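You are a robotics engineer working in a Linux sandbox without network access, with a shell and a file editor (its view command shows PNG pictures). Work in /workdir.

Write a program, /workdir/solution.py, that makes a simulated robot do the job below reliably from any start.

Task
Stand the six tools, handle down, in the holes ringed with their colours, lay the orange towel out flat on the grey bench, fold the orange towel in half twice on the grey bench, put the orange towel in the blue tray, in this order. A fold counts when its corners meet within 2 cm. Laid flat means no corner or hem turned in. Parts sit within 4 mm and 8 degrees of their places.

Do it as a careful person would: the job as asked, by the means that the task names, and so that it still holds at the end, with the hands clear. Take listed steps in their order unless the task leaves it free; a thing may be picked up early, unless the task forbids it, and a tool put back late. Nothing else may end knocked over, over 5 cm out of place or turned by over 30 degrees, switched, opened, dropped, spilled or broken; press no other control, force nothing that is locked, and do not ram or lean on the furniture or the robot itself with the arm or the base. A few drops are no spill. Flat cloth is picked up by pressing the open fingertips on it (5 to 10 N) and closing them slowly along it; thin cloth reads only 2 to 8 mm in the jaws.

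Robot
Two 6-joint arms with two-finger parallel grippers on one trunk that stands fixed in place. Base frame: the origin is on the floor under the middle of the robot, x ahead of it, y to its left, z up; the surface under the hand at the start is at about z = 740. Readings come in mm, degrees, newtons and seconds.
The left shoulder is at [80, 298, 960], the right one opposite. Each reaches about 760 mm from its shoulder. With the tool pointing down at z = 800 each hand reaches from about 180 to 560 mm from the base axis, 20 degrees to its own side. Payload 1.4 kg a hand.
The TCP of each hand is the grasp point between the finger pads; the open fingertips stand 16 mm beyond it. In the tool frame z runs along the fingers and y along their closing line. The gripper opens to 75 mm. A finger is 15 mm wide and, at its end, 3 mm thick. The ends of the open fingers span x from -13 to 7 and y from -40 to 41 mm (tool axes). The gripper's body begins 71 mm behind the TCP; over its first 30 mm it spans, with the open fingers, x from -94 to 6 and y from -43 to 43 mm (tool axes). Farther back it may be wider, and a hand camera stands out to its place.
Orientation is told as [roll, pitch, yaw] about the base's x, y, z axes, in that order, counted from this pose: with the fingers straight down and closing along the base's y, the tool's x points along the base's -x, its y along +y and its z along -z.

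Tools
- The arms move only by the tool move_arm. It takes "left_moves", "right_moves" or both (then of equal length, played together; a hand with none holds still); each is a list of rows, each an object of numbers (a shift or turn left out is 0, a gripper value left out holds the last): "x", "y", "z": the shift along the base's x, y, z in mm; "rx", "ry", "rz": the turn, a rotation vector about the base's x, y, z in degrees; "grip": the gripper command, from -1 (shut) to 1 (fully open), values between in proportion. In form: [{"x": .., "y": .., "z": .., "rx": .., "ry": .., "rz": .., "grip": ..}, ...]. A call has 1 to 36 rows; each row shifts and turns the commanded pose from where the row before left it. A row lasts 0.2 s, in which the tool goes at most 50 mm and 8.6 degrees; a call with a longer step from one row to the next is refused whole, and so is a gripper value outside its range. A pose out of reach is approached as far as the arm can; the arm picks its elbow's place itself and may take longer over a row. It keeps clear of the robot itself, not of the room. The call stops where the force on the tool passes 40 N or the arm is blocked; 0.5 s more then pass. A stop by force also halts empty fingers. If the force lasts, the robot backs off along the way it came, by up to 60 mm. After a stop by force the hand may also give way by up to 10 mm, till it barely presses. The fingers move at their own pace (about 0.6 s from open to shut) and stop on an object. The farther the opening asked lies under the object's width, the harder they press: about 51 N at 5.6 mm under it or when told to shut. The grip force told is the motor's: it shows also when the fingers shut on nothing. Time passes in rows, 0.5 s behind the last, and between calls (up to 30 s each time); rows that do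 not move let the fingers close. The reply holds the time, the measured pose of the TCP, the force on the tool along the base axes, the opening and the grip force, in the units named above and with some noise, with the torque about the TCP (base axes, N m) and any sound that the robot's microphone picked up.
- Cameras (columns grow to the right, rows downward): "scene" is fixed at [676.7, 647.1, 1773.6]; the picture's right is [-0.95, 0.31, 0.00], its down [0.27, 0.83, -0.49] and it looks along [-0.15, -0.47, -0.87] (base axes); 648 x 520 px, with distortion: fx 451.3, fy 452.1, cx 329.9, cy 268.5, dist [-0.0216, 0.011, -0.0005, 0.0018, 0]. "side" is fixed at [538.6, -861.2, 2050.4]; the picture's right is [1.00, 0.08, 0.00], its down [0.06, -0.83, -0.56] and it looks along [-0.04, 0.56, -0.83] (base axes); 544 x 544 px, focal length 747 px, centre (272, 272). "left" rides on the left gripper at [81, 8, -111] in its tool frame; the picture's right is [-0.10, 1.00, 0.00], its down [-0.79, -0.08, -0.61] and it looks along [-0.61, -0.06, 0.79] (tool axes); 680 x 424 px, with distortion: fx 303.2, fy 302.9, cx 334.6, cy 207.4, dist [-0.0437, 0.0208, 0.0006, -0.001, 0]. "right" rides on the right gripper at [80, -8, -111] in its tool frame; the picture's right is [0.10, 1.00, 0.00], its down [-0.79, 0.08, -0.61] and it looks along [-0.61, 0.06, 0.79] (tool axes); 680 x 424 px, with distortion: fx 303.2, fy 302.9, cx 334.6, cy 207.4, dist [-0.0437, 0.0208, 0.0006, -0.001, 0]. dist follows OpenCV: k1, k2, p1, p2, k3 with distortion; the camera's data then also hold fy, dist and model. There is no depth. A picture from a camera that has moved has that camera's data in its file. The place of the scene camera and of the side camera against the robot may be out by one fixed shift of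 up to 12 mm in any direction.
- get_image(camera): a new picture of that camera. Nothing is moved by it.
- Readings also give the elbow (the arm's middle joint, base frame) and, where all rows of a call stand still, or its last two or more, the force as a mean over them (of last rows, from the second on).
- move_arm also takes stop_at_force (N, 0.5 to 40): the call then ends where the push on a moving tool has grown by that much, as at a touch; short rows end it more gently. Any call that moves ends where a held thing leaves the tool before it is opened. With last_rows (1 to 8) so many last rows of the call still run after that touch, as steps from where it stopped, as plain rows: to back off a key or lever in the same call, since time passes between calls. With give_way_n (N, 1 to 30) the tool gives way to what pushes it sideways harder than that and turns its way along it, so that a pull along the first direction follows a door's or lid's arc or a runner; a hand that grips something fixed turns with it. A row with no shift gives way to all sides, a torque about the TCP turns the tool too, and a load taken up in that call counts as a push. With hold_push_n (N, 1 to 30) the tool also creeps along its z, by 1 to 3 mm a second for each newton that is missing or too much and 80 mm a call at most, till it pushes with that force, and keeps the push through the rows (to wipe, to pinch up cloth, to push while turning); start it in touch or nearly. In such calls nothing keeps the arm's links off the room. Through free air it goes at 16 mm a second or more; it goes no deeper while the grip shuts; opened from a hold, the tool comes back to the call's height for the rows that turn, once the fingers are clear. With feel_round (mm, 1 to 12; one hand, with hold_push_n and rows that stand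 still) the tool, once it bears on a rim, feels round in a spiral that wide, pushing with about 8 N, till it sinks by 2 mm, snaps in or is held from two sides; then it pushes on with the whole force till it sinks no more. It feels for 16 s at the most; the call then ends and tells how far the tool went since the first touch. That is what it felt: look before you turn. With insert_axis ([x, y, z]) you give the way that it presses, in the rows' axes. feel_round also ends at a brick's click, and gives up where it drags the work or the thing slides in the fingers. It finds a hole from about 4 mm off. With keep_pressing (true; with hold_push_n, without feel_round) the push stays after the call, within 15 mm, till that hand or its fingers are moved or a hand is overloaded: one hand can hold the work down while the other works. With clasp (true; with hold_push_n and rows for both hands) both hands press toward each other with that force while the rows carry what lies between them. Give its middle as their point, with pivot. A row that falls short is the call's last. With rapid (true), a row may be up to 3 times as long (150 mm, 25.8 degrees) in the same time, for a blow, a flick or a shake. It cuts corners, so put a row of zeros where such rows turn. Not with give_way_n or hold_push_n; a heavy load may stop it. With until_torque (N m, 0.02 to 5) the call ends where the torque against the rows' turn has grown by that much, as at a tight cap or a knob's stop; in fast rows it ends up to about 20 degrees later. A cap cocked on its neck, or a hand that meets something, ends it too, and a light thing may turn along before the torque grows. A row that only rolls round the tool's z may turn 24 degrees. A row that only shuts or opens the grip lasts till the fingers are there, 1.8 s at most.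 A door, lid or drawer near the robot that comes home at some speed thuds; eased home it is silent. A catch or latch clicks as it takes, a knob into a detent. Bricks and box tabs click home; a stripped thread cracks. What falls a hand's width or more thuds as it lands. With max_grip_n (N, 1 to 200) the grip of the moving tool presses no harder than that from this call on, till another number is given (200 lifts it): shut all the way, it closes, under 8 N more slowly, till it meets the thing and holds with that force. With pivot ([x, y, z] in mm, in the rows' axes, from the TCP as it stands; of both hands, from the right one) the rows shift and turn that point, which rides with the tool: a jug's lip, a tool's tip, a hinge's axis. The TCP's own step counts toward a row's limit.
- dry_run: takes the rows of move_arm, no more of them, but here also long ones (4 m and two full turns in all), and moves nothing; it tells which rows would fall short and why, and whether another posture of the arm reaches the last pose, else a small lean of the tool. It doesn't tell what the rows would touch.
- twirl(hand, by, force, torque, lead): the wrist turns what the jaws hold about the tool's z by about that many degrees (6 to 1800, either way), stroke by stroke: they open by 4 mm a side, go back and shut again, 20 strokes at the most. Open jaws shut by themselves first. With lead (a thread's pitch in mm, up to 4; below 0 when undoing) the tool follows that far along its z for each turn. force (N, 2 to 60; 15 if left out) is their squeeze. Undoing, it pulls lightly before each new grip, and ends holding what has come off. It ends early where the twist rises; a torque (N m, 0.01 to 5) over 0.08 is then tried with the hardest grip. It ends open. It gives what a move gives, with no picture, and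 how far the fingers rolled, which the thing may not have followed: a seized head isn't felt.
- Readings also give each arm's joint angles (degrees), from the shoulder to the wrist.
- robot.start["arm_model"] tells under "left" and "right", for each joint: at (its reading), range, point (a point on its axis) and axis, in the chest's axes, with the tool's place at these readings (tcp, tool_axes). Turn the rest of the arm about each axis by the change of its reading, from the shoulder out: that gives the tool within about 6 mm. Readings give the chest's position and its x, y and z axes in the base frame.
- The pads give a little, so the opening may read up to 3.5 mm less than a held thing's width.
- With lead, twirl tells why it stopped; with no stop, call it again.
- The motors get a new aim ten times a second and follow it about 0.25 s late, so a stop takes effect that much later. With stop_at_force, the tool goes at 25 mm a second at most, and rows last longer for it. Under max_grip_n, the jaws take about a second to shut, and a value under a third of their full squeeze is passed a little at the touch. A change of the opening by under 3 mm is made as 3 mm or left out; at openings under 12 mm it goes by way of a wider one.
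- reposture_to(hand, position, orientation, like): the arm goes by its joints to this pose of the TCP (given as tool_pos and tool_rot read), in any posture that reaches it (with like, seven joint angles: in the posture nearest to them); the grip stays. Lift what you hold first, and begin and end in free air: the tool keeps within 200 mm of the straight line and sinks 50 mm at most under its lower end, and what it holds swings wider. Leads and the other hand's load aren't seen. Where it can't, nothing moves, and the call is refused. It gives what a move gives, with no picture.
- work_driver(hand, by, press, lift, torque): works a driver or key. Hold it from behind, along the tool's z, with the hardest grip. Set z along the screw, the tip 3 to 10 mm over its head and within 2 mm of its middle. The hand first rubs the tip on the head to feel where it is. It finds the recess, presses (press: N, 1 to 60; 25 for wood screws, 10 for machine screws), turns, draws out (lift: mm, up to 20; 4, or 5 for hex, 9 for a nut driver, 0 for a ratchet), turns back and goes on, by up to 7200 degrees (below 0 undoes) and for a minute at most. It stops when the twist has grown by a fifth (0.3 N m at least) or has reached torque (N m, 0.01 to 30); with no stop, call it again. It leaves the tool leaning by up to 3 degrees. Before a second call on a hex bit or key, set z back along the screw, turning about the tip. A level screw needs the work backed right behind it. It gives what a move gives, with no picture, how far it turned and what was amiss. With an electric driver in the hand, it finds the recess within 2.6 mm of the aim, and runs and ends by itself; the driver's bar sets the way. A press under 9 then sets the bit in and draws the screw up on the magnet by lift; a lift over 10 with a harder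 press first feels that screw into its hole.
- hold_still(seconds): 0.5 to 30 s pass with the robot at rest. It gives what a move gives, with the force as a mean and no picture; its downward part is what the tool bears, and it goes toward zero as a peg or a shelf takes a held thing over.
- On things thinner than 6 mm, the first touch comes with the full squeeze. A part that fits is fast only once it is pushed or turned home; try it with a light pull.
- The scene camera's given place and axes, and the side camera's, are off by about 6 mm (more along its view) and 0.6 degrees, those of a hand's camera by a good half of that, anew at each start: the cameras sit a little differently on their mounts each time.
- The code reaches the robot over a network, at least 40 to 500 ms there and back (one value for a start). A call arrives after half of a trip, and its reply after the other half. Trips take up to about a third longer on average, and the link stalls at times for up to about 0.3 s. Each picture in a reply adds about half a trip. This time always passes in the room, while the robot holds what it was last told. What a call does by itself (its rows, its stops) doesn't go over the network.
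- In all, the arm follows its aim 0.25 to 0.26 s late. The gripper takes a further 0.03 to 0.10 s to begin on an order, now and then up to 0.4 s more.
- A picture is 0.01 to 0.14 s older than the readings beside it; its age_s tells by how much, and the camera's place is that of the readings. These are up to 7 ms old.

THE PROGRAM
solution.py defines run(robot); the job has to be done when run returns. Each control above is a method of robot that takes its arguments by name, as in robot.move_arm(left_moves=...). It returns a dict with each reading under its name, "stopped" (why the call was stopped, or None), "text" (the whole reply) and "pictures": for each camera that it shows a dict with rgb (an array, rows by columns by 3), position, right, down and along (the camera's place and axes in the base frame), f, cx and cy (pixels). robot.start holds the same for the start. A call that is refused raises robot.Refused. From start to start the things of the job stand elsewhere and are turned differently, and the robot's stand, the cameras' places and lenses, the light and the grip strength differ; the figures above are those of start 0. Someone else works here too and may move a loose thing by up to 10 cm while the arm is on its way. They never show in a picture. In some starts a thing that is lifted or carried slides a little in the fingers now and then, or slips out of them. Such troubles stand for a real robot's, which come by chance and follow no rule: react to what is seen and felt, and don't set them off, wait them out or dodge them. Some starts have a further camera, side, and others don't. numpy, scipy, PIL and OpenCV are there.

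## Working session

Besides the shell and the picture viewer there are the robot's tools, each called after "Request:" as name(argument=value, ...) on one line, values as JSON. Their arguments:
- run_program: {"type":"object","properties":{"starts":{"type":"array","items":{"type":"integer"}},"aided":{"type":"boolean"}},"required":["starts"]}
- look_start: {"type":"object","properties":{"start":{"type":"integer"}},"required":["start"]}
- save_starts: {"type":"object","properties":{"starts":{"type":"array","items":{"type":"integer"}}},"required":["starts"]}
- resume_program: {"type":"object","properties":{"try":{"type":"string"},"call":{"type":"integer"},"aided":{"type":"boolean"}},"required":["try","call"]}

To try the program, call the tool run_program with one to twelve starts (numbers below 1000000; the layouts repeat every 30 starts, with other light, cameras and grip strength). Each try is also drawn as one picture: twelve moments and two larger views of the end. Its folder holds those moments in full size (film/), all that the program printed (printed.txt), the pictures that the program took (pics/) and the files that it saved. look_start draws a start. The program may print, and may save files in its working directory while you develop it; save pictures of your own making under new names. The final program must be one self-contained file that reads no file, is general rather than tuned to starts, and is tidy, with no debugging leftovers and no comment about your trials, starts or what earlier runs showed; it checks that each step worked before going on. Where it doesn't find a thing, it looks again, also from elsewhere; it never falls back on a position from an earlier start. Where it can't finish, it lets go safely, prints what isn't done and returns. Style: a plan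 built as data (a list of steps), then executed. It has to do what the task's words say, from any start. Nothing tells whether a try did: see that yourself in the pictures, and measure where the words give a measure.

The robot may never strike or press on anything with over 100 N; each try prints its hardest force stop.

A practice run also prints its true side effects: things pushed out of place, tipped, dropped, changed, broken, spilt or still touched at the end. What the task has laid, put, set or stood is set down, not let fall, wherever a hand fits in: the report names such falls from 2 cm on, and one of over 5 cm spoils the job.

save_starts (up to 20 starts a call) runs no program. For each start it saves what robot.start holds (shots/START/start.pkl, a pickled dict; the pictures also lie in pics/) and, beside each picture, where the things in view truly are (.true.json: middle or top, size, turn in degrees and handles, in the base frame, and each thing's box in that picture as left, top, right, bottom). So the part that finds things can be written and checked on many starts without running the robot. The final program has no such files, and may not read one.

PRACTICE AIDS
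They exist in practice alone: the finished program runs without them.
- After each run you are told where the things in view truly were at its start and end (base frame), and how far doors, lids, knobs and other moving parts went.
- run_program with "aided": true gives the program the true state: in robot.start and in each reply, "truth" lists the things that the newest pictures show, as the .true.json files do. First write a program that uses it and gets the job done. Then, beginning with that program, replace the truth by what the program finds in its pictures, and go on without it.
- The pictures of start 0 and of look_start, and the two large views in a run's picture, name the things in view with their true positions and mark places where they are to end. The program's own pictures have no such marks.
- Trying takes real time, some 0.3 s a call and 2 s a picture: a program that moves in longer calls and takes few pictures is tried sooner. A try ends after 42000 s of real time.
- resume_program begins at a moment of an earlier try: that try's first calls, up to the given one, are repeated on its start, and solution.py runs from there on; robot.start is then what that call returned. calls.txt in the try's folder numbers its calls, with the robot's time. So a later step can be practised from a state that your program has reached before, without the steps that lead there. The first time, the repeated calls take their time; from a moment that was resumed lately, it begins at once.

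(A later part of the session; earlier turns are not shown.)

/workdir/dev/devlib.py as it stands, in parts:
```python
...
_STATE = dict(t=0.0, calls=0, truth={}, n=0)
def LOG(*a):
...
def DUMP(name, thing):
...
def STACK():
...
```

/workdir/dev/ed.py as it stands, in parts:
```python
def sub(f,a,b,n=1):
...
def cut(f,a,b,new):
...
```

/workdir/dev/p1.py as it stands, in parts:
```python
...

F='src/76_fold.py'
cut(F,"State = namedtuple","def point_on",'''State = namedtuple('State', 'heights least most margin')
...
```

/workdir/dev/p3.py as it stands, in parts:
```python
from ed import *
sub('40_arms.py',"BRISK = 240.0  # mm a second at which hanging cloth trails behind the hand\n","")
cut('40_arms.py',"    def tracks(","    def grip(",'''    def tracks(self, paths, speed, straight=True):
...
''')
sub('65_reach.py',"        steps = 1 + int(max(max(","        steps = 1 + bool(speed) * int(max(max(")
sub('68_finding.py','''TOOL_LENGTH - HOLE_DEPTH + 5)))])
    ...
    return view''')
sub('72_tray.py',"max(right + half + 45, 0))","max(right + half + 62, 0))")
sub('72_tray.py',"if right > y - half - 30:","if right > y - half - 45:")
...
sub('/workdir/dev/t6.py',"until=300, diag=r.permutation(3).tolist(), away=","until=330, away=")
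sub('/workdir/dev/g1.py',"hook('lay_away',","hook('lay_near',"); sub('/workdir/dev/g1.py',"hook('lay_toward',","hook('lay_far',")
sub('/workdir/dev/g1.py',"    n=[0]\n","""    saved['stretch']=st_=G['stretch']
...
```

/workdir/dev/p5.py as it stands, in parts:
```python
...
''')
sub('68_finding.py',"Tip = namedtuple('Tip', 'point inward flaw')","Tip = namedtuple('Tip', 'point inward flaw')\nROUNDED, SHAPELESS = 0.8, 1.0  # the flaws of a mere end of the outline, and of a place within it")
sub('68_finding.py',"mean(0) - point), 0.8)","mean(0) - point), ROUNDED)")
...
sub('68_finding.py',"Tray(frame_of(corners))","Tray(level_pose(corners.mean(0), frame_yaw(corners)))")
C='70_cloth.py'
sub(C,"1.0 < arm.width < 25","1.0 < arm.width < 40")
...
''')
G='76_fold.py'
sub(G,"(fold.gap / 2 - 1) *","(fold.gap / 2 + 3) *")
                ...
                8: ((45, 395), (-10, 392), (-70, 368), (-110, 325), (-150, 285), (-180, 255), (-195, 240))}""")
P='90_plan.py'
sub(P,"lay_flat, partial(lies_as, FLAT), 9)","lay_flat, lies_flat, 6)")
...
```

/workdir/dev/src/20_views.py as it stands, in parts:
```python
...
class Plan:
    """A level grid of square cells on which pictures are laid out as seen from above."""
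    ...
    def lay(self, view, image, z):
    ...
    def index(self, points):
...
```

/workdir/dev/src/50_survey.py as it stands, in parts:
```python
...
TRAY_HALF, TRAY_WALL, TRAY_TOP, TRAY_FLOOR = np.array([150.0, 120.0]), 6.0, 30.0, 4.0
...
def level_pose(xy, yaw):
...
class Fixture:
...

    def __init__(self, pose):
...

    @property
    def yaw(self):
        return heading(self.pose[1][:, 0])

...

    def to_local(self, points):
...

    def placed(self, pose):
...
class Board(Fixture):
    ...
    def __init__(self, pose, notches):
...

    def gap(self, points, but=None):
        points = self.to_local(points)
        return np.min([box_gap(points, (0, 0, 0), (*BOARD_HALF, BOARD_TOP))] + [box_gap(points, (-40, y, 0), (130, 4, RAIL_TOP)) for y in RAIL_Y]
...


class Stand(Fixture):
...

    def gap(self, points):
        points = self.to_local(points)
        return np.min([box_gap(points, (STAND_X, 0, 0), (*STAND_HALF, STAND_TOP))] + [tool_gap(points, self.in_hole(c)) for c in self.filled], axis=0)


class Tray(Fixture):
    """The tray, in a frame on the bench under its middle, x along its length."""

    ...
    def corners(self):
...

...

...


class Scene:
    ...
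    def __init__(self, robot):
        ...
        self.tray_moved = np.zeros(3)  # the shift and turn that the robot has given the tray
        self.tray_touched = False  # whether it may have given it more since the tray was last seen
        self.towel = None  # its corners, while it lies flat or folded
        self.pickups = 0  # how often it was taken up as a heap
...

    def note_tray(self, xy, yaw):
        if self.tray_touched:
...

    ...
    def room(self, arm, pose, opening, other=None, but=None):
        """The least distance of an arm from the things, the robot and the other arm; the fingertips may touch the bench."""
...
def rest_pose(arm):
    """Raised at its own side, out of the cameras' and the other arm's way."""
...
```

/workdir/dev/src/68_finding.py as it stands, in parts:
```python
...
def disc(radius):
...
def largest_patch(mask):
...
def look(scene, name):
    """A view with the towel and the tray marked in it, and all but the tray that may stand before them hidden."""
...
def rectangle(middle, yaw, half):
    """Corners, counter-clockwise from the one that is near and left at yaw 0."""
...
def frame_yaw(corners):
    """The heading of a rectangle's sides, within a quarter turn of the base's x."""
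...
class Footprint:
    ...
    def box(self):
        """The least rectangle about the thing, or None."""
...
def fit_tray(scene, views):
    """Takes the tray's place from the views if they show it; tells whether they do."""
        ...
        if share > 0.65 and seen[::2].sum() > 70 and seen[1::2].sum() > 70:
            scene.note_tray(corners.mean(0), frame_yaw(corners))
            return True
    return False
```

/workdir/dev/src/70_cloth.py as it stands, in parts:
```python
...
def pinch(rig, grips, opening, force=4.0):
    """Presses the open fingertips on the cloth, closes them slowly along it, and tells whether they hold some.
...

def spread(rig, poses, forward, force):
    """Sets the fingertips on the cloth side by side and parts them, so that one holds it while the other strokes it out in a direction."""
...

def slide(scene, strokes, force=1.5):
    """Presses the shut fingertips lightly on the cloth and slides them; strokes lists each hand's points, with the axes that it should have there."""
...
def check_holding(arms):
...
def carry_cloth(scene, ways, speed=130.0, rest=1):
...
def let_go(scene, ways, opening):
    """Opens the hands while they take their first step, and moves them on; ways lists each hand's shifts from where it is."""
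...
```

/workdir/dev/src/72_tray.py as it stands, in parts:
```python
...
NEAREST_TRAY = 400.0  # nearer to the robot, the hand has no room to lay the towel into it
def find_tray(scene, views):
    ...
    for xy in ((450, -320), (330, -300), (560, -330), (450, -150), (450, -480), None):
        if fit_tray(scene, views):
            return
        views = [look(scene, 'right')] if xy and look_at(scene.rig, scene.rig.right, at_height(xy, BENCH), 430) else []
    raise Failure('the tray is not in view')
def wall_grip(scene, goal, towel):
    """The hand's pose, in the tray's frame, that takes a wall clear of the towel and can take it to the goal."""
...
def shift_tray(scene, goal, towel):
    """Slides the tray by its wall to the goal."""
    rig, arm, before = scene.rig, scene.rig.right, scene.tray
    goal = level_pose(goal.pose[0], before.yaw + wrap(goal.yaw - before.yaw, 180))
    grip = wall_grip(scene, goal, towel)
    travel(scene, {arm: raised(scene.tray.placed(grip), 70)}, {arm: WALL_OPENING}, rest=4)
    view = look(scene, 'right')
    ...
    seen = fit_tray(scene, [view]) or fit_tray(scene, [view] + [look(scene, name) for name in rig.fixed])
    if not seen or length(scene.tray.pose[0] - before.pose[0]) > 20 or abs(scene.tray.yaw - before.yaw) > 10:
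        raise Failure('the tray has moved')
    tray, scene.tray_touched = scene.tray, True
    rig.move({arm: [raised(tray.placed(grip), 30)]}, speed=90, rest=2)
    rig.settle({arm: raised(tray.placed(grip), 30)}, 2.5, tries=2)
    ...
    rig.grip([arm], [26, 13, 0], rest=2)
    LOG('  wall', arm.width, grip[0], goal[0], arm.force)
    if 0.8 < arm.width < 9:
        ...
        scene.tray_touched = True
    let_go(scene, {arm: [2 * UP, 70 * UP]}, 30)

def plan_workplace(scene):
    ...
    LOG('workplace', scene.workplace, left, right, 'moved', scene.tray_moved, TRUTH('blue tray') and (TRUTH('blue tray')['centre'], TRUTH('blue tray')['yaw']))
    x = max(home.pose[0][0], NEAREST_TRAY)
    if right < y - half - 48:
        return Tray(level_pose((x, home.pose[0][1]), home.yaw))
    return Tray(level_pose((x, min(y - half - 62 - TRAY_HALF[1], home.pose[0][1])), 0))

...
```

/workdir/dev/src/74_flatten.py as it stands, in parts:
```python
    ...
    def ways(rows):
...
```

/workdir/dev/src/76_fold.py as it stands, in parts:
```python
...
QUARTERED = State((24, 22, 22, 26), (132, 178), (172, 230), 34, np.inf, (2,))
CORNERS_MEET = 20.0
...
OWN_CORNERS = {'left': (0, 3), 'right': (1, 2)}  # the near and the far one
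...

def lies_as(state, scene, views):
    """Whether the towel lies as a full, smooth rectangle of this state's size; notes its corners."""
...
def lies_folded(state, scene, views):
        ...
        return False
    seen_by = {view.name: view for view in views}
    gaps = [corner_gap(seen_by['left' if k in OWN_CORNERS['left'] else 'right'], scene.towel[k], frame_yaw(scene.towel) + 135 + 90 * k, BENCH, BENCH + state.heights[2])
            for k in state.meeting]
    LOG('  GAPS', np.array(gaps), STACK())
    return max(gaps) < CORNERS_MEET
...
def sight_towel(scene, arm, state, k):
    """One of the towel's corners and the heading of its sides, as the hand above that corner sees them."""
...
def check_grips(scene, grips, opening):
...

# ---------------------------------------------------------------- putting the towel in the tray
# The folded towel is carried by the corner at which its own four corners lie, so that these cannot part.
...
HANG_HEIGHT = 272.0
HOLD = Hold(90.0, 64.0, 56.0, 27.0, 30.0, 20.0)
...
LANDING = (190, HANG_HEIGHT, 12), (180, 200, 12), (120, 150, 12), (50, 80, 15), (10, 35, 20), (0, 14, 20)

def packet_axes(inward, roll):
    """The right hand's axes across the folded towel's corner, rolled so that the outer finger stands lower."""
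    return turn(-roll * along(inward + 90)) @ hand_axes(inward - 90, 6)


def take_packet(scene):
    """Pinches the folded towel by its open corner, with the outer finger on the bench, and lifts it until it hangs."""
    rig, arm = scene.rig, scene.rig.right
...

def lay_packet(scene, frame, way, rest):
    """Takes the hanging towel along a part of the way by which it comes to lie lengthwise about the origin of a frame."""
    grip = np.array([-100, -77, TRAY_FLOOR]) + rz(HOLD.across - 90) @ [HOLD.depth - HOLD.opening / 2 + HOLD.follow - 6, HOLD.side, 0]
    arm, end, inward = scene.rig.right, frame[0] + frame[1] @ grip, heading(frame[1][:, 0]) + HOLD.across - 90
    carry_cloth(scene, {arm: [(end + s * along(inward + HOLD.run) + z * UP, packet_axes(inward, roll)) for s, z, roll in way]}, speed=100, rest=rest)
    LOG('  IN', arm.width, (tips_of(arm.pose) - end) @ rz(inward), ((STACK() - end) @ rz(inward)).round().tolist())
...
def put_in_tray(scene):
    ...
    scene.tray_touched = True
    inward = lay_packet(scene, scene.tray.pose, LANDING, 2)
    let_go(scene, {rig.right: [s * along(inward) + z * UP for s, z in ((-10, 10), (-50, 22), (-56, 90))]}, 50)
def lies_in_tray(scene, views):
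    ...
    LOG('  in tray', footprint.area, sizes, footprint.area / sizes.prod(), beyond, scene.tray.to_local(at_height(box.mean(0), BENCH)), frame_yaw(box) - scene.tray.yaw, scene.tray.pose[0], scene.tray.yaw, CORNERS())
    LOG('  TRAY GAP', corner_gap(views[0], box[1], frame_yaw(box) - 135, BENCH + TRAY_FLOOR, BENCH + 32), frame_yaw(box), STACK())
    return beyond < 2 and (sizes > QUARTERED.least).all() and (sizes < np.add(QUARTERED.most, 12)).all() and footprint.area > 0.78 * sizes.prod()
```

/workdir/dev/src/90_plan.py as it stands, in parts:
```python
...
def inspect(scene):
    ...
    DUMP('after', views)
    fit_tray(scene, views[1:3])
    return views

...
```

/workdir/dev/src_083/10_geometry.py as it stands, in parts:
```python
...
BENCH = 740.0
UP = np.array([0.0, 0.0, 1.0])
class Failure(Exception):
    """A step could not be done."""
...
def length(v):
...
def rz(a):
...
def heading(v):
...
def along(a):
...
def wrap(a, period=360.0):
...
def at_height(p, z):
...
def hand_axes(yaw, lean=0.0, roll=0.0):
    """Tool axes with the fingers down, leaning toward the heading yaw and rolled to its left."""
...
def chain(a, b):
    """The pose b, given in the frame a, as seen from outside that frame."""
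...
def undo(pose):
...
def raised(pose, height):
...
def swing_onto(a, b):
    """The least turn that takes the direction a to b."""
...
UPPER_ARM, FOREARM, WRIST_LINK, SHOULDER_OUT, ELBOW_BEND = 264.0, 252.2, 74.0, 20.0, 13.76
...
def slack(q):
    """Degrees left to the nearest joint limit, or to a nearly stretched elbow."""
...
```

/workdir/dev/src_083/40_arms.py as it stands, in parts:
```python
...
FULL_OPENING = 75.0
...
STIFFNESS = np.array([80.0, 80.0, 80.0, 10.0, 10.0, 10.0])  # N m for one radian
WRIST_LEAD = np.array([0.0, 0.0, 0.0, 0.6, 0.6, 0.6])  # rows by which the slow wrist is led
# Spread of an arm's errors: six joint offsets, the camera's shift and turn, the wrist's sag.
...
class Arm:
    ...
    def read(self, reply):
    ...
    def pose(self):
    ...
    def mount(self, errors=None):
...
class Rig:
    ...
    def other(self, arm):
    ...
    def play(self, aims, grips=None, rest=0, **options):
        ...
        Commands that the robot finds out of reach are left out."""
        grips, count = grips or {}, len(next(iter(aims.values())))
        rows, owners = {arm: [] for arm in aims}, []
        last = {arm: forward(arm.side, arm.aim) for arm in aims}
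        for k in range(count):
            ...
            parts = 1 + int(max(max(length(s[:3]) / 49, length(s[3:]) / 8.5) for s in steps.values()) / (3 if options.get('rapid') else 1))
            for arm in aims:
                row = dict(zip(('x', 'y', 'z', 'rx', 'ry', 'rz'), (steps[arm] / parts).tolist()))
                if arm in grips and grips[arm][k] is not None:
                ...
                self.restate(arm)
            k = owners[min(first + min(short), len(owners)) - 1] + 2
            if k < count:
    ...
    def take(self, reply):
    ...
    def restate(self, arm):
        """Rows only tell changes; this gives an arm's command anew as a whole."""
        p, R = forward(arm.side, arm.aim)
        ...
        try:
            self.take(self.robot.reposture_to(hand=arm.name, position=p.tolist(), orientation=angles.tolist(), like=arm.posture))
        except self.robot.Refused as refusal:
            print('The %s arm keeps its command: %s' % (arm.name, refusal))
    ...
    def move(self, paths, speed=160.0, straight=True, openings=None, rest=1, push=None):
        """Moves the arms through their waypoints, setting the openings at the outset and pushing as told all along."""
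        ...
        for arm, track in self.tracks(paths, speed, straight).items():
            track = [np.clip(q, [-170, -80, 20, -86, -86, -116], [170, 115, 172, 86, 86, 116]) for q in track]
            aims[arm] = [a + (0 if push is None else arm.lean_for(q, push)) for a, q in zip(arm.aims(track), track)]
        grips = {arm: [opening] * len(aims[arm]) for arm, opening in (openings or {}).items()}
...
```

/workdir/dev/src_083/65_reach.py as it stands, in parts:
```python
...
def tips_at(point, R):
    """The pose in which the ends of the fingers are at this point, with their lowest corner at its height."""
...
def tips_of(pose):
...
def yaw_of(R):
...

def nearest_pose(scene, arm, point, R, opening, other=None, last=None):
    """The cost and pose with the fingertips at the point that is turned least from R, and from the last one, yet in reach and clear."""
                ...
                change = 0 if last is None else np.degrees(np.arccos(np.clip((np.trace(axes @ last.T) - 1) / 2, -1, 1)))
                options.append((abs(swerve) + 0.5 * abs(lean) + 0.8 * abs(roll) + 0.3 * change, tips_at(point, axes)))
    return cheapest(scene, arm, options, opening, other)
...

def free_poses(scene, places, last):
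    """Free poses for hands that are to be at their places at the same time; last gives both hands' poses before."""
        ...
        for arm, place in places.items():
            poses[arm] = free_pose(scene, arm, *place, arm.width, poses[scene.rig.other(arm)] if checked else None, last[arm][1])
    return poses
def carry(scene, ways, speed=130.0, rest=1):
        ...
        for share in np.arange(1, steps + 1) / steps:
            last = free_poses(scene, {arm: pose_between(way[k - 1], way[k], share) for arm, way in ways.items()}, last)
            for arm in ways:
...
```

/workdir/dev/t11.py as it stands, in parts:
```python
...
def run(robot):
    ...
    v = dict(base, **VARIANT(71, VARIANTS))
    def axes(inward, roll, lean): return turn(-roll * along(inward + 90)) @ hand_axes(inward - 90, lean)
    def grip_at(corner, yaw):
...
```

```bash
cd /workdir; grep -h "in tray" runs/08[34]_start*/log.txt | cut -c1-150; cat dev/t2.py; grep -h "DONE\|checkpoint stand the\|surveyed" runs/083_start123/log.txt | cut -c1-80
```

```text
1100.1 #594   in tray 30004.0 [158.5 207.7] 0.91 -30.89 [14.9  7.5  0. ] 7.23 [ 562.5 -391.   740. ] 0.17 | [[500,-449,747],[495,-452,773],[504,-465,7
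1117.1 #605   in tray 4224.0 [ 53.8 117.6] 0.67 42.72 [ 34.2 129.5   0. ] -21.97 [ 278.9 -384.6  740. ] -0.41 | [[333,-222,761],[195,-445,767],[196,-4
1154.2 #670   in tray 35420.0 [197.  243.1] 0.74 35.35 [-3.7 41.4  0. ] -3.62 [ 570.4 -391.1  740. ] 0.81 | [[461,-467,747],[463,-478,763],[460,-464,7
 628.3 #325   in tray 28956.0 [149.2 214.4] 0.91 -37.43 [0.5 5.6 0. ] 5.56 [ 518.2 -380.3  740. ] -0.37 | [[437,-442,748],[423,-429,780],[426,-447,755
 605.1 #306   in tray 28312.0 [156. 206.] 0.88 -41.69 [-8.1  2.3  0. ] -0.13 [ 519.1 -396.3  740. ] 0.13 | [[395,-467,747],[401,-476,759],[399,-461,76
 913.4 #428   in tray 31216.0 [154.2 215.5] 0.94 -20.18 [ 9.3 18.8  0. ] 8.24 [ 398.5 -393.2  740. ] -0.77 | [[317,-433,747],[318,-443,760],[312,-424,
 594.6 #276   in tray 29872.0 [154.4 211.8] 0.91 -38.06 [ 9.2 -5.5  0. ] 1.86 [ 510.4 -319.   740. ] -0.27 | [[419,-393,756],[423,-397,775],[427,-396,
 565.3 #316   in tray 28448.0 [157.7 234.2] 0.77 -36.14 [3.2 6.5 0. ] 4.52 [ 398.5 -372.2  740. ] 0.09 | [[303,-452,747],[293,-450,753],[291,-436,757]
 580.5 #334   in tray 31296.0 [157.7 212.6] 0.93 -37.96 [9.2 0.9 0. ] -2.96 [ 438.6 -409.1  740. ] 0.76 | [[352,-464,752],[356,-471,763],[356,-456,767
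 575.0 #320   in tray 31112.0 [160.5 206.8] 0.94 -23.5 [-10.2  14.1   0. ] 8.52 [ 424.8 -358.9  740. ] 0.94 | [[314,-436,747],[316,-443,760],[311,-430
 557.4 #299   in tray 29768.0 [151.6 212.8] 0.92 -6.2 [-13.9  29.6   0. ] 26.01 [ 445.  -347.8  740. ] 0.23 | [[384,-424,750],[372,-421,770],[370,-423
 554.4 #311   in tray 31028.0 [158.1 218. ] 0.9 -3.99 [-16.   23.6   0. ] 23.1 [ 397.3 -383.5  740. ] -9.32 | [[304,-447,747],[310,-452,766],[302,-429
 590.2 #316   in tray 31784.0 [153.1 220.4] 0.94 -13.9 [28.3 11.7  0. ] 3.81 [ 568.8 -349.7  740. ] 2.77 | [[523,-416,753],[526,-417,763],[510,-390,76

def run(robot):
    robot = Spy(robot)
    scene = Scene(robot); rig = scene.rig
    survey(scene)
    CHECKPOINT('surveyed', scene)
    for colour in ('green', 'purple', 'yellow', 'black', 'blue', 'red'):
        LOG(colour)
        try:
            stand_tool(scene, colour)
        except Failure as e:
            LOG('FAILED', colour, e)
            CHECKPOINT('failed', scene)
            return
    withdraw(rig)
    rig.grip([rig.left], [75], rest=3)
    CHECKPOINT('tools', scene)
    DUMP('top', [rig.look(n) for n in rig.fixed])
  48.8 #27 checkpoint surveyed
 105.0 #60 checkpoint stand the green tool in its hole
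 145.6 #84 checkpoint stand the purple tool in its hole
 186.6 #108 checkpoint stand the yellow tool in its hole
 226.8 #133 checkpoint stand the black tool in its hole
 273.8 #162 checkpoint stand the blue tool in its hole
 317.1 #188 checkpoint stand the red tool in its hole
 568.7 #317 DONE lay the towel flat open 1.0 top 755.0 pairs [292. 506. 413. 408
 609.0 #341 DONE fold the towel in half open 0.52 top 759.0 pairs [292. 301.   7
 641.6 #357 DONE turn the towel lengthwise open 0.52 top 757.0 pairs [293. 300. 
 679.9 #382 NOT DONE fold the towel in half again open 0.27 top 773.0 pairs [ 5.
 942.7 #509 DONE lay the towel flat open 1.0 top 755.0 pairs [293. 490. 397. 404
 983.0 #533 DONE fold the towel in half open 0.52 top 758.0 pairs [294. 277.   7
1014.8 #548 DONE turn the towel lengthwise open 0.52 top 758.0 pairs [297. 280. 
1054.7 #573 DONE fold the towel in half again open 0.26 top 784.0 pairs [ 4. 12.
1100.1 #594 DONE put the towel in the tray open 0.26 top 778.0 pairs [ 6. 16. 11
```

```bash
cd /workdir/dev; cp -r src src_084; cat > /tmp/e.py <<'EOF'
from ed import *
import shutil
# 1. tray accounting
sub('50_survey.py', """        self.tray_touched = False  # whether it may have given it more since the tray was last seen
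""", """        self.tray_booked = None  # the tray as it was last seen from afar; close views place it a little differently
        self.tray_touched = False  # whether the robot may have moved it since
""")
cut('50_survey.py', "    def note_tray(self", "    def gap(self, points, but=None):\n        \"\"\"How far", '''    def book_tray(self):
        if self.tray_touched:
            self.tray_moved += self.tray.place - self.tray_booked.place
            self.tray_moved[2] = wrap(self.tray_moved[2], 180)
        self.tray_booked, self.tray_touched = self.tray, False

    @property
    def tray_home(self):
        """The tray as it would stand without the robot's doing."""
        return Tray(self.tray_booked.place - self.tray_moved)

''')
cut('50_survey.py', "    @property\n    def corners(self):\n        return rectangle(self.pose[0]", "    def gap(self, points):\n        points = self.to_local(points)\n        wall", '''    def __init__(self, place):
        super().__init__(level_pose(place, place[2]))
        self.place, self.corners = np.array(place, float), rectangle(self.pose[0], place[2], TRAY_HALF)

    def is_near(self, other, distance, angle):
        return length(self.pose[0] - other.pose[0]) < distance and abs(wrap(self.yaw - other.yaw, 180)) < angle

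''')
sub('50_survey.py', '"""The tray, in a frame on the bench under its middle, x along its length."""', '"""The tray, in a frame on the bench under its middle, x along its length; its place is x, y and heading."""')
sub('68_finding.py', "            scene.note_tray(corners.mean(0), frame_yaw(corners))\n", "            scene.tray = Tray((*corners.mean(0), frame_yaw(corners)))\n")
sub('72_tray.py', """        if fit_tray(scene, views):
            return
""", """        if fit_tray(scene, views):
            return scene.book_tray()
""")
cut('72_tray.py', "    rig, arm, before = scene.rig, scene.rig.right, scene.tray", "    travel(scene, {arm: raised(scene.tray.placed(grip), 70)}", '''    rig, arm, before = scene.rig, scene.rig.right, scene.tray
    change = np.append(goal.place[:2] - before.place[:2], wrap(goal.yaw - before.yaw, 180))
    grip = wall_grip(scene, Tray(before.place + change).pose, towel)
''')
cut('72_tray.py', "    if not seen or length(scene.tray.pose[0]", "    rig.move({arm: [raised(tray.placed(grip), 30)]}", '''    if not seen or length(scene.tray.pose[0] - before.pose[0]) > 40 or abs(scene.tray.yaw - before.yaw) > 10:
        raise Failure('the tray has moved')
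    tray, goal, scene.tray_touched = scene.tray, Tray(scene.tray.place + change), True
''')
cut('72_tray.py', "    LOG('  wall', arm.width", "    let_go(scene, {arm: [2 * UP, 70 * UP]}, 30)", '''    LOG('  wall', arm.width, grip[0], goal.place, arm.force)
    if 0.8 < arm.width < 9:
        held = chain(undo(arm.pose), tray.pose)
        rig.move({arm: [raised(chain(goal.pose, undo(held)), 2)]}, speed=60, rest=3)
        middle, axes = chain(arm.pose, held)
        scene.tray = Tray((*middle[:2], heading(axes[:, 0])))
''')
sub('72_tray.py', "return Tray(level_pose((x, home.pose[0][1]), home.yaw))", "return Tray((x, *home.place[1:]))")
sub('72_tray.py', "return Tray(level_pose((x, min(y - half - 62 - TRAY_HALF[1], home.pose[0][1])), 0))", "return Tray((x, min(y - half - 62 - TRAY_HALF[1], home.place[1]), 0))")
sub('72_tray.py', "x = max(home.pose[0][0], NEAREST_TRAY)", "x = max(home.place[0], NEAREST_TRAY)")
sub('90_plan.py', """    fit_tray(scene, views[1:3])
""", """    if fit_tray(scene, views[1:3]):
        scene.book_tray()
""")
# 2. elbow
sub('40_arms.py', "WRIST_LEAD = ", "JOINT_RANGE = np.array([[-170, -80, 19, -87, -87, -117], [170, 115, 172, 87, 87, 117]])\nWRIST_LEAD = ")
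sub('40_arms.py', """        grips, count = grips or {}, len(next(iter(aims.values())))
""", """        grips, count = grips or {}, len(next(iter(aims.values())))
        aims = {arm: np.clip(track, *JOINT_RANGE) for arm, track in aims.items()}
""")
sub('40_arms.py', """            track = [np.clip(q, [-170, -80, 20, -86, -86, -116], [170, 115, 172, 86, 86, 116]) for q in track]
""", "")
cut('40_arms.py', "        for arm in aims:\n            arm.aim = arm.q.copy() if", "            k = owners[", '''        stopped = self.stopped
        for arm in aims:
            arm.aim = np.clip(arm.q, *JOINT_RANGE) if stopped or short else aims[arm][-1]
            if short and not stopped or arm.posture[3] < ELBOW_BEND:
                self.restate(arm)
        self.stopped = stopped
        if short and not stopped:
''')
sub('40_arms.py', '''"""Rows only tell changes; this gives an arm's command anew as a whole."""''', '''"""Rows only tell changes; this gives an arm's command anew as a whole, with the elbow bent the usual way."""''')
sub('40_arms.py', """        try:
            self.take(self.robot.reposture_to(hand=arm.name, position=p.tolist(), orientation=angles.tolist(), like=arm.posture))""", """        like = np.array(arm.posture)
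        like[[1, 3, 4]] = arm.aim[1:4]
        try:
            self.take(self.robot.reposture_to(hand=arm.name, position=p.tolist(), orientation=angles.tolist(), like=like.tolist()))""")
# 3. haste
sub('65_reach.py', "def nearest_pose(scene, arm, point, R, opening, other=None, last=None):", "def nearest_pose(scene, arm, point, R, opening, other=None, last=None, most_change=180):")
sub('65_reach.py', "0.8 * abs(roll) + 0.3 * change, tips_at", "0.8 * abs(roll) + 0.3 * change + 4 * max(change - most_change, 0), tips_at")
sub('65_reach.py', "def free_poses(scene, places, last):", "def free_poses(scene, places, last, most_change=180):")
sub('65_reach.py', "if checked else None, last[arm][1])", "if checked else None, last[arm][1], most_change)")
sub('65_reach.py', "for arm, way in ways.items()}, last)", "for arm, way in ways.items()}, last, 180 if speed else 17)")
# 4. fold_over
new = open('src/76_fold.py').read()
shutil.copy('src_083/76_fold.py', 'src/76_fold.py')
cut('76_fold.py', "# ---------------------------------------------------------------- putting the towel", None, new[new.index("# ---------------------------------------------------------------- putting the towel"):])
cut('70_cloth.py', "def spread(rig", "def slide(scene", "")
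EOF
PYTHONPATH=. python3 /tmp/e.py; sed -n 1,30p src/76_fold.py; sed -n '/def fold_over/,/^def lies_halved/p' src/76_fold.py; grep -n "Tray(\|note_tray" src/* *.py | grep -v "^src/5\|^[a-fh-z][0-9]" 
```

```text
# ---------------------------------------------------------------- folding the towel
# A state of the towel: its height at the near, right, far and left side, the bounds of its length (along x) and width,
# how far a corner may be missing, the area that creases may cover, and the corners at which folded corners have to meet.

State = namedtuple('State', 'heights least most lack creases meeting')
SPREAD = State((LAYER,) * 4, (345, 270), (430, 315), 20, np.inf, ())
FLAT = State((LAYER,) * 4, (398, 285), (430, 312), 14, 400, ())
HALVED = State((16, 12, 12, 12), (188, 275), (225, 328), 24, np.inf, (2, 3))
TURNED = State((12, 12, 12, 16), (275, 188), (328, 225), 24, np.inf, (1, 2))
QUARTERED = State((24, 22, 22, 26), (132, 178), (172, 230), 34, np.inf, (2,))
CORNERS_MEET = 20.0

HEM_INSET = 21.0
HOVER = 60.0  # the height from which a hand looks at its corner
# A fold: the state before it; how far the hands lean and roll for the pinch, how deep and hard they take the hem and how far they go along with it;
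# how high they draw the hem, the length that is laid over, how far they roll to lay it down and how far they may part;
# and where each hand ends, ahead and to the left of the place on the far hem that matches its grip.
Fold = namedtuple('Fold', 'state lean opening depth force follow lift radius roll stretch ends release')
# The first fold lays its upper layer a little to the left, which the thickness of the second takes back.
FIRST_FOLD = Fold(FLAT, 8.0, 54.0, 42.0, 4.0, 0.0, 250.0, 168.0, 0.0, 25.0, {'left': (-38, 15, 0), 'right': (-45, 10, 0)}, ((12, 6), (52, 8), (58, 80)))
SECOND_FOLD = Fold(TURNED, 21.0, 62.0, 53.0, 8.0, 28.0, 116.0, 111.0, 15.0, 8.0, {'left': (-37, -3, 0), 'right': (-38, -5, 0)}, ((22, 0), (26, 14), (62, 14), (66, 80)))
OWN_CORNERS = {'left': (0, 3), 'right': (1, 2)}  # the near and the far one


def corner_gap(view, corner, outward, floor, top):
    """How far the corner of the uppermost layer lies back from the corner of the whole stack; layers end where the shading steps."""
    plan = Plan(corner[:2] - 110, corner[:2] + 110, 1.0)
    shading = cv2.GaussianBlur(plan.lay(view, np.log(view.rgb[..., 0].astype(np.float32) + 10), top), (0, 0), 1.0)
def fold_over(scene, fold):
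    """Lifts the near hem, which draws the far one into reach, and lays it onto that one, each hand by the sight of its own corner."""
    rig, arms = scene.rig, scene.rig.arms.values()
    ahead, insets = take_hem(scene, fold)
    held = {arm: at_height(tips_of(arm.pose), BENCH) for arm in arms}
    middle, gap = sum(held.values()) / 2, length(held[rig.left] - held[rig.right])

    def carry_hem(points, way, speed):
        carry_cloth(scene, {arm: [(point + s * along(ahead) + z * UP, hem_axes(fold, arm, ahead, roll)) for s, z, roll in way] for arm, point in points.items()}, speed, rest=4)

    def ends_for(corners):
        ends = {arm: corner + rz(ahead) @ fold.ends[arm.name] + insets[arm] * along(ahead + 90) for arm, corner in corners.items()}
        ends[rig.left] -= max(length(ends[rig.left] - ends[rig.right]) - gap - fold.stretch, 0) * along(ahead + 90)
        return ends

    back = np.clip(scene.workplace[0] + 12 - middle[0], -70, 10)
    carry_hem({arm: point + 3 * arm.side * along(ahead + 90) for arm, point in held.items()}, [(0, 60, 0), (back, fold.lift, 0), (back, fold.radius, 0)], 110)
    strips = [strip for arm in arms for strip in [sight_hem(scene, fold, arm, middle, ahead)] if strip is not None]
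    if not strips:
        raise Failure('the far hem does not lie clean')
    strip = np.mean(strips, 0)
    ahead = heading(strip[3] - strip[2]) - 90
    carry_hem(ends_for({arm: at_height(strip[OWN_CORNERS[arm.name][1]], BENCH) for arm in arms}), [(-0.84 * fold.radius, 1.02 * fold.radius, 0), (-45, HOVER, fold.roll)], 90)
    views = [look(scene, arm.name) for arm in arms]
    DUMP('near', views)
    ends = ends_for({arm: sight_corner(view, fold.state, strip, OWN_CORNERS[arm.name][1]) for arm, view in zip(arms, views)})
    carry_hem(ends, [(0, 10 + fold.state.heights[2], fold.roll)], 60)
    LOG('  before', *[x for arm in ends for x in (tips_of(arm.pose) - ends[arm], arm.width)], STACK())
    rig.settle({arm: tips_at(end + (10 + fold.state.heights[2]) * UP, arm.pose[1]) for arm, end in ends.items()}, 2.0, 16 * UP, (1, 1, 0.3), tries=3)
    LOG('  down', *[x for arm in ends for x in (ends[arm][:2], (tips_of(arm.pose) - ends[arm]), arm.width)], 'gap', gap, length(ends[rig.left] - ends[rig.right]), STACK())
    let_go(scene, dict.fromkeys(arms, [s * along(ahead) + z * UP for s, z in fold.release]), 50)


def lies_halved(scene, views):
src/68_finding.py:255:            scene.tray = Tray((*corners.mean(0), frame_yaw(corners)))
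src/72_tray.py:38:    grip = wall_grip(scene, Tray(before.place + change).pose, towel)
src/72_tray.py:45:    tray, goal, scene.tray_touched = scene.tray, Tray(scene.tray.place + change), True
src/72_tray.py:55:        scene.tray = Tray((*middle[:2], heading(axes[:, 0])))
src/72_tray.py:69:        return Tray((x, *home.place[1:]))
src/72_tray.py:70:    return Tray((x, min(y - half - 62 - TRAY_HALF[1], home.place[1]), 0))
devlib.py:68:    scene.tray = Tray(level_pose(o.get('centre', o.get('top')), wrap(o['yaw'] + 90, 180)))
g1.py:6:    sc,d=scene_of(s); fake(sc); rig=sc.rig; tr=d['blue tray']; W=dict(tray=Tray(level_pose(tr.get('centre',tr.get('top')),tr['yaw']+90)))
g1.py:31:    hook('trail',before=tr_); hook('shift_tray',after=lambda:W.update(tray=Tray(sc.tray.pose)))
```

```bash
cd /workdir/dev; cat > /tmp/e.py <<'EOF'
from ed import *
cut('76_fold.py', "def corner_gap(", "def lies_as(", '''def peer(scene, arm, target, direction, yaw):
    """A close view of a target along a direction, with the hand's heading as near to yaw as it can be."""
    other, options = scene.rig.other(arm), []
    for swerve in range(-180, 180, 15):
        R = swing_onto(-UP, direction) @ hand_axes(yaw + swerve, -17)
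        options.append((0.5 * abs(swerve), (target - PEER_DISTANCE * direction - R @ arm.mount()[0], R)))
    cost, pose = cheapest(scene, arm, options, FULL_OPENING, rest_pose(other))
    LOG('   peer', arm.name, target, direction, yaw, cost, yaw_of(pose[1]), arm.slack(pose), scene.room(arm, pose, FULL_OPENING))
    if cost > 150:
        return None
    travel(scene, {arm: pose, other: rest_pose(other)}, {arm: FULL_OPENING}, rest=4)
    return look(scene, arm.name)


def layer_corners(view, corner, outward, top):
    """Seen from above, the corner of the uppermost layer, which ends where the shading steps, and the ends of what stands out under it."""
    plan = Plan(corner[:2] - 75, corner[:2] + 75, 0.5)
    shading = plan.lay(view, np.log(view.rgb[..., :2].astype(np.float32).sum(2) + 10), top)
    fine, coarse = (np.dstack(np.gradient(cv2.GaussianBlur(shading, (0, 0), s), plan.cell)) for s in (1.6, 5.6))
    steps = length(fine - coarse)
    stack = (plan.lay(view, view.towel.astype(np.float32), top) > 0.5) & (length(plan.xy - corner[:2]) < 75)
    if stack.sum() < 2000:
        raise Failure('its corner is not in view')
    even = steps < max(3.5 * np.median(steps[stack]), 0.008)
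    upper, points = largest_patch(cv2.morphologyEx((stack & even).astype(np.uint8), cv2.MORPH_OPEN, disc(6)) > 0), []
    for mask, swerve in ((upper, 0), (stack, -28), (stack, 0), (stack, 28)):
        out = plan.xy[mask] @ along(outward + swerve)[:2]
        points.append(plan.xy[mask][out > out.max() - 1].mean(0))
    points[0] += 4 * along(outward)[:2]
    return np.array(points)


def corner_gap(scene, arm, corner, outward, floor, top, slants=()):
    """How far the corners that lie stacked at one corner of the towel are apart."""
    view = peer(scene, arm, at_height(corner, top), -UP, outward + 180)
    if view is None:
        return np.inf
    points = layer_corners(view, corner, outward, top)
    views = [view] + [peer(scene, arm, at_height(points[2], (floor + top) / 2), np.cos(np.radians(dip)) * along(outward + a) - np.sin(np.radians(dip)) * UP, outward + a) for a, dip in slants]
    DUMP('peer', (views, corner, outward, floor, top, slants, np.array(STACK())))
    LOG('  PEER', _STATE['n'], arm.name, floor, top, cdist(points, points).max(), STACK())
    return cdist(points, points).max()


''')
cut('76_fold.py', "    seen_by = {view.name: view for view in views}", "    LOG('  GAPS'", '''    gaps = [corner_gap(scene, scene.rig.left if k in OWN_CORNERS['left'] else scene.rig.right, scene.towel[k], frame_yaw(scene.towel) + 135 + 90 * k,
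                       BENCH, BENCH + state.heights[2] + 2, ((135, 32), (45, 32)) if state is QUARTERED else ()) for k in state.meeting]
''')
sub('76_fold.py', "CORNERS_MEET = 20.0\n", "CORNERS_MEET = 20.0\nPEER_DISTANCE = 178.0\n")
sub('76_fold.py', "def packet_axes(inward, roll):", "def packet_axes(inward, lean, roll):")
sub('76_fold.py', "hand_axes(inward - 90, 6)", "hand_axes(inward - 90, lean)")
cut('76_fold.py', "def take_packet(scene):", "def lay_packet(", '''def packet_grip(scene, corner, inward):
    """The least lean with which the right hand reaches the folded towel's corner, and its poses as it begins to close and as it ends."""
    arm, point = scene.rig.right, corner + rz(inward) @ [HOLD.depth - HOLD.opening / 2, HOLD.side, 0]
    for lean in (6, 12, 18, 24, 30):
        grip = (tips_at(point + HOLD.opening / 2 * np.sin(np.radians(14)) * UP, packet_axes(inward, lean, 14)),
                tips_at(point + HOLD.follow * along(inward), packet_axes(inward, lean, 30)))
        if min(map(arm.slack, grip)) > 6:
            break
    check_grips(scene, {arm: raised(grip[0], 4)}, HOLD.opening)
    return lean, grip


def take_packet(scene):
    """Pinches the folded towel by its open corner, with the outer finger on the bench, and lifts it until it hangs; returns the hand's lean."""
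    rig, arm = scene.rig, scene.rig.right
    _, grip = packet_grip(scene, at_height(scene.towel[2], BENCH), frame_yaw(scene.towel) + HOLD.across)
    travel(scene, {arm: raised(grip[0], 80), rig.left: rest_pose(rig.left)}, {arm: HOLD.opening}, rest=4)
    corner, yaw = sight_towel(scene, arm, QUARTERED, 2)
    inward = yaw + HOLD.across
    lean, grip = packet_grip(scene, corner, inward)
    pinch(rig, {arm: grip}, HOLD.opening, 9.0)
    check_holding([arm])
    tips = tips_of(arm.pose)
    LOG('  HELD', arm.width, lean, (tips - corner) @ rz(inward), ((STACK() - tips) @ rz(inward)).round().tolist())
    carry_cloth(scene, {arm: [(tips + s * along(inward + HOLD.run) + z * UP, packet_axes(inward, lean, 12)) for s, z in ((10, 60), (60, 150), (110, HANG_HEIGHT))]}, speed=100, rest=2)
    LOG('  HUNG', arm.width, ((STACK() - tips_of(arm.pose)) @ rz(inward)).round().tolist())
    return lean


''')
sub('76_fold.py', "def lay_packet(scene, frame, way, rest):", "def lay_packet(scene, frame, lean, way, rest):")
sub('76_fold.py', "[-100, -77, TRAY_FLOOR]", "[-94, -75, TRAY_FLOOR]")
sub('76_fold.py', "packet_axes(inward, roll)) for s, z, roll in way]", "packet_axes(inward, lean, roll)) for s, z, roll in way]")
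sub('76_fold.py', "    take_packet(scene)\n    lay_packet(scene, scene.tray.pose, LANDING[:1], 4)", "    lean = take_packet(scene)\n    lay_packet(scene, scene.tray.pose, lean, LANDING[:1], 4)")
sub('76_fold.py', "inward = lay_packet(scene, scene.tray.pose, LANDING, 2)", "inward = lay_packet(scene, scene.tray.pose, lean, LANDING, 2)")
cut('76_fold.py', "    LOG('  TRAY GAP'", None, '''    if beyond > 2 or (sizes < QUARTERED.least).any() or (sizes > np.add(QUARTERED.most, 12)).any() or footprint.area < 0.78 * sizes.prod():
        return False
    gap = corner_gap(scene, scene.rig.right, box[1], frame_yaw(box) - 135, BENCH + TRAY_FLOOR, BENCH + TRAY_FLOOR + 24, ((135, 40), (225, 40), (45, 36)))
    LOG('  TRAY GAP', gap, frame_yaw(box), STACK())
    return gap < CORNERS_MEET
''')
sub('/workdir/dev/g1.py', "Tray(level_pose(tr.get('centre',tr.get('top')),tr['yaw']+90))", "Tray((*tr.get('centre',tr.get('top'))[:2],tr['yaw']+90))")
sub('/workdir/dev/g1.py', "Tray(sc.tray.pose)", "Tray(sc.tray.place)")
EOF
PYTHONPATH=. python3 /tmp/e.py; cat f1.py | head -20; python3 w1.py 084_start169 084_start163 2>&1 | tail; python3 g1.py 1 3 | grep -v "   carry\|travel" | cut -c1-220 | tail -60
```

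```text
exec(open('/workdir/dev/env.py').read())
from layouts import things
def scene_of(s):
    class R:
        start=load(f'/workdir/shots/{s}/start.pkl')
        def get_image(self,camera): return {'pictures':{camera:self.start['pictures'][camera]}}
    sc=Scene(R()); d=things(s); b=d['tool board']
    pose=level_pose(b['centre'],b['yaw']+90)
    sc.board=Board(pose,dict(zip(COLOURS,range(6)))); sc.board.lying={}; sc.stand=Stand(pose,dict(zip(COLOURS,range(6)))); sc.stand.filled=set(COLOURS)
    return sc,d
def tint(v):
    im=v.rgb[...,::-1].copy()
    im[v.free==0]=(im[v.free==0]*0.5+[60,0,60]).astype(np.uint8)
    for m,c in ((v.towel,(0,255,0)),(v.tray,(0,255,255))):
        cv2.drawContours(im,cv2.findContours(m.astype(np.uint8),cv2.RETR_LIST,1)[0],-1,c,1)
    return im
if __name__=='__main__':
    ims=[]
    for s in range(20):
        sc,d=scene_of(s); t=time.time()
084_start169 far 9 9 [13, 13, 4, 17, 14, 17, 18, 4, 3] joint steps [21, 7, 14, 21, 9, 25, 10, 22]
084_start169 near 8 8 [10, 4, 5, 5, 8, 10, 14, 3] joint steps [11, 19, 5, 23, 9, 7, 13]
084_start169 near160 8 8 [23, 10, 4, 5, 7, 12, 16, 2] joint steps [25, 24, 5, 23, 10, 11, 19]
084_start163 far 9 9 [12, 15, 1, 2, 15, 18, 7, 9, 11] joint steps [17, 7, 6, 11, 11, 6, 19, 4]
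084_start163 near 8 8 [10, 4, 3, 3, 16, 11, 7, 2] joint steps [11, 15, 2, 14, 17, 7, 4]
084_start163 near160 8 8 [10, 11, 5, 2, 7, 18, 5, 3] joint steps [14, 16, 2, 13, 7, 17, 6]
  PEER 0 left 740.0 754.0 3.78 | [[0.0,0.0,0.0],[0.0,0.0,0.0],[0.0,0.0,0.0],[0.0,0.0,0.0]]
  GAPS [3.7 3.8] | [[0.0,0.0,0.0],[0.0,0.0,0.0],[0.0,0.0,0.0],[0.0,0.0,0.0]]
DONE fold the towel in half  | [[0.0,0.0,0.0],[0.0,0.0,0.0],[0.0,0.0,0.0],[0.0,0.0,0.0]]
STEP turn the towel lengthwise
  TURN -92.41 [54.8  3.9] 121.01 | [[0.0,0.0,0.0],[0.0,0.0,0.0],[0.0,0.0,0.0],[0.0,0.0,0.0]]
   stages {'l': '36/0/40/34 20/0/49/49 5/0/43/49 -10/0/35/49 -25/0/24/49 -40/7/21/48 -56/15/22/46', 'r': '36/0/44/49 20/0/48/49 5/0/51/49 -10/0/54/44 -25/0/50/46 -40/0/45/49 -56/0/32/49'}
  pressed 1.5 l [-1.   2.4 -4.8] [-0.9 -0.4  0.4] r [-1.1 -0.1 -5.2] [ 0.3  0.  -0.1] | [] None
  slid l miss [ 0.8 -1.9  3. ] [-0.9 -0.4  0.4] r miss [0.8 0.3 2.8] [ 0.3  0.  -0.1] | [] None
  slid l miss [ 0.2 -0.2  3.4] [-0.9 -0.4  0.4] r miss [0.1 0.3 2.5] [ 0.3  0.  -0.1] | [] None
  slid l miss [0.2 0.3 4.1] [-0.9 -0.4  0.4] r miss [-0.   0.4  2.3] [ 0.3  0.  -0.1] | [] None
  slid l miss [0.2 0.4 4.8] [-0.9 -0.4  0.4] r miss [0.1 0.5 2.1] [ 0.3  0.  -0.1] | [] None
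  slid l miss [ 1.6 -0.6  5.4] [-0.9 -0.4  0.4] r miss [0.3 0.6 2.1] [ 0.3  0.  -0.1] | [] None
  slid l miss [ 2.1 -1.   6.6] [-0.9 -0.4  0.4] r miss [0.5 0.7 2.2] [ 0.3  0.  -0.1] | [] None
   tray rs [ 563.9 -375.1] -1.94 [256. 168. 192. 344.] 1.0
  slab [[255, 49], [248, -155], [554, -165], [561, 36]] [307. 204. 307. 203.] 1.0 lack [1.1 0.8 0.8 0.9] creased 0.0 | [] None
DONE turn the towel lengthwise  | [[0.0,0.0,0.0],[0.0,0.0,0.0],[0.0,0.0,0.0],[0.0,0.0,0.0]]
STEP fold the towel in half again
  sight left [[-0.0, 1.0], [-0.0, 1.0], [-0.0, 1.0], [1.0, 2.0]] [232. 256. 104. 224.] 1.0
  corner left 0 [255.1  49.9] [0.1 0.1] [96.  0.  0. 88.] 1.0
  sight right [[-1.0, -9.0], [-0.0, -1.0], [-0.0, -1.0], [-0.0, -8.0]] [232. 216.  88. 248.] 1.0
  corner right 1 [ 247.9 -155.9] [ 0. -0.] [96. 88.  0.  0.] 1.0
  low [-0.  0.  3.] [-0.9 -0.4  0.4] [-0. -0.  3.] [ 0.3  0.  -0.1]
  shut [-17.   19.2 -15.3] [-0.9 -0.4  0.4] 4 [-17.7 -12.5  -9.5] [ 0.3  0.  -0.1] 4 | [] None
  held [ 32.4  -2.4 -15.3] 4 [32.8  7.9 -9.5] 4 | [[0.0,0.0,0.0],[0.0,0.0,0.0],[0.0,0.0,0.0],[0.0,0.0,0.0]]
  apex left 4 [[449.0, -162.0], [457.0, 42.0]] [[-8.0, -4.0], [-7.0, -2.0]] [216. 128. 224. 128.] 1.0 lack [0.9 1.9] | [] None
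  apex right 4 [[449.0, -164.0], [457.0, 34.0]] [[-8.0, -5.0], [-7.0, -10.0]] [224. 128. 224. 136.] 1.0 lack [1.9 0.6] | [] None
  corner left 3 [457.   41.9] [0.1 4.1] [ 0.  0. 88. 88.] 1.0
  corner right 2 [ 448.8 -164. ] [-0.1 -1. ] [ 0. 88. 88.  0.] 1.0
  before [-0.  0. 22.] 4 [-0. -0. 22.] 4 | [[0.0,0.0,0.0],[0.0,0.0,0.0],[0.0,0.0,0.0],[0.0,0.0,0.0]]
  down [419.8  37.9] [-0.  0. 22.] 4 [ 411.  -159.6] [-0. -0. 22.] 4 gap 195.63 197.74 | [[0.0,0.0,0.0],[0.0,0.0,0.0],[0.0,0.0,0.0],[0.0,0.0,0.0]]
   tray rs [ 563.9 -375.1] -1.94 [256. 168. 192. 344.] 1.0
  slab [[305, 46], [298, -158], [450, -162], [458, 39]] [153. 204. 154. 202.] 1.0 lack [0.9 0.2 1.  0.9] creased 0.0 | [] None
   peer right [ 450.7 -162.7  764. ] [-0. -0. -1.] 492.91 0.0 132.91 23.02 80.84
   peer right [ 450.9 -162.8  752. ] [ 0.   0.8 -0.5] 447.91 0.0 87.91 39.46 55.86
   peer right [ 450.9 -162.8  752. ] [ 0.8 -0.  -0.5] 357.91 0.0 -2.09 40.88 50.28
  PEER 0 right 740.0 764.0 3.75 | [[0.0,0.0,0.0],[0.0,0.0,0.0],[0.0,0.0,0.0],[0.0,0.0,0.0]]
  GAPS [3.7] | [[0.0,0.0,0.0],[0.0,0.0,0.0],[0.0,0.0,0.0],[0.0,0.0,0.0]]
DONE fold the towel in half again  | [[0.0,0.0,0.0],[0.0,0.0,0.0],[0.0,0.0,0.0],[0.0,0.0,0.0]]
STEP put the towel in the tray
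  sight right [[-0.0, -5.0], [0.0, -1.0], [0.0, -0.0], [0.0, -3.0]] [  0. 104. 232. 120.] 1.0
  corner right 2 [ 451. -163.] [-0.  0.] [ 0. 96. 88.  0.] 1.0
  low [-0. -0.  3.] [ 0.3  0.  -0.1]
  shut [-17.6 -17.8 -25.5] [ 0.3  0.  -0.1] 4 | [] None
  HELD 4 6 [ 32.7  47.  -25.5] [[116.0, 409.0, -714.0], [116.0, 409.0, -714.0], [116.0, 409.0, -714.0], [116.0, 409.0, -714.0]]
  HUNG 4 [[13.0, 371.0, -986.0], [13.0, 371.0, -986.0], [13.0, 371.0, -986.0], [13.0, 371.0, -986.0]]
  IN 4 [178.5  65.  272. ] [[-527.0, 401.0, -744.0], [-527.0, 401.0, -744.0], [-527.0, 401.0, -744.0], [-527.0, 401.0, -744.0]]
   tray rss [ 564.  -374.7] -1.87 [296. 312. 288. 312.] 1.0
  IN 4 [-0.  0. 14.] [[-527.0, 401.0, -744.0], [-527.0, 401.0, -744.0], [-527.0, 401.0, -744.0], [-527.0, 401.0, -744.0]]
   tray rs [ 563.8 -375.2] -1.9 [264. 168. 184. 344.] 1.0
   tray rs [ 563.8 -375.2] -1.9 [264. 168. 184. 344.] 1.0
   tray r [ 564.6 -375.1] -1.92 [256. 200. 256. 192.] 1.0
  in tray 33044.0 [154. 212.] 1.01 -39.75 [-4.6 -0.1  0. ] 1.96 [ 564.6 -375.1  740. ] -1.96 | [] None
   peer right [ 454. -452.  768.] [-0. -0. -1.] 45.0 0.0 45.0 12.01 30.86
TROUBLE its corner is not in view | [] None 
NOT DONE put the towel in the tray  | [[0.0,0.0,0.0],[0.0,0.0,0.0],[0.0,0.0,0.0],[0.0,0.0,0.0]]
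  slab [[456, -298], [456, -472], [676, -472], [676, -298]] [220. 174. 220. 174.] 0.0 lack [ 2.8 13.4 20.  11.7] creased 0.0 | [] None
  slab [[458, -298], [458, -480], [680, -480], [680, -298]] [222. 182. 222. 182.] 0.0 lack [ 2.8 13.4 21.3 14.4] creased 0.0 | [] None
  slab [[458, -298], [458, -480], [680, -480], [680, -298]] [222. 182. 222. 182.] 0.0 lack [ 2.8 13.4 21.3 14.4] creased 0.0 | [] None
  slab [[458, -298], [458, -480], [680, -480], [680, -298]] [222. 182. 222. 182.] 0.0 lack [ 2.8 13.4 21.3 14.4] creased 0.0 | [] None
  slab [[460, -298], [460, -485], [683, -485], [683, -298]] [224. 188. 224. 188.] 0.0 lack [ 2.  12.6 26.9 18.4] creased 0.0 | [] None
```

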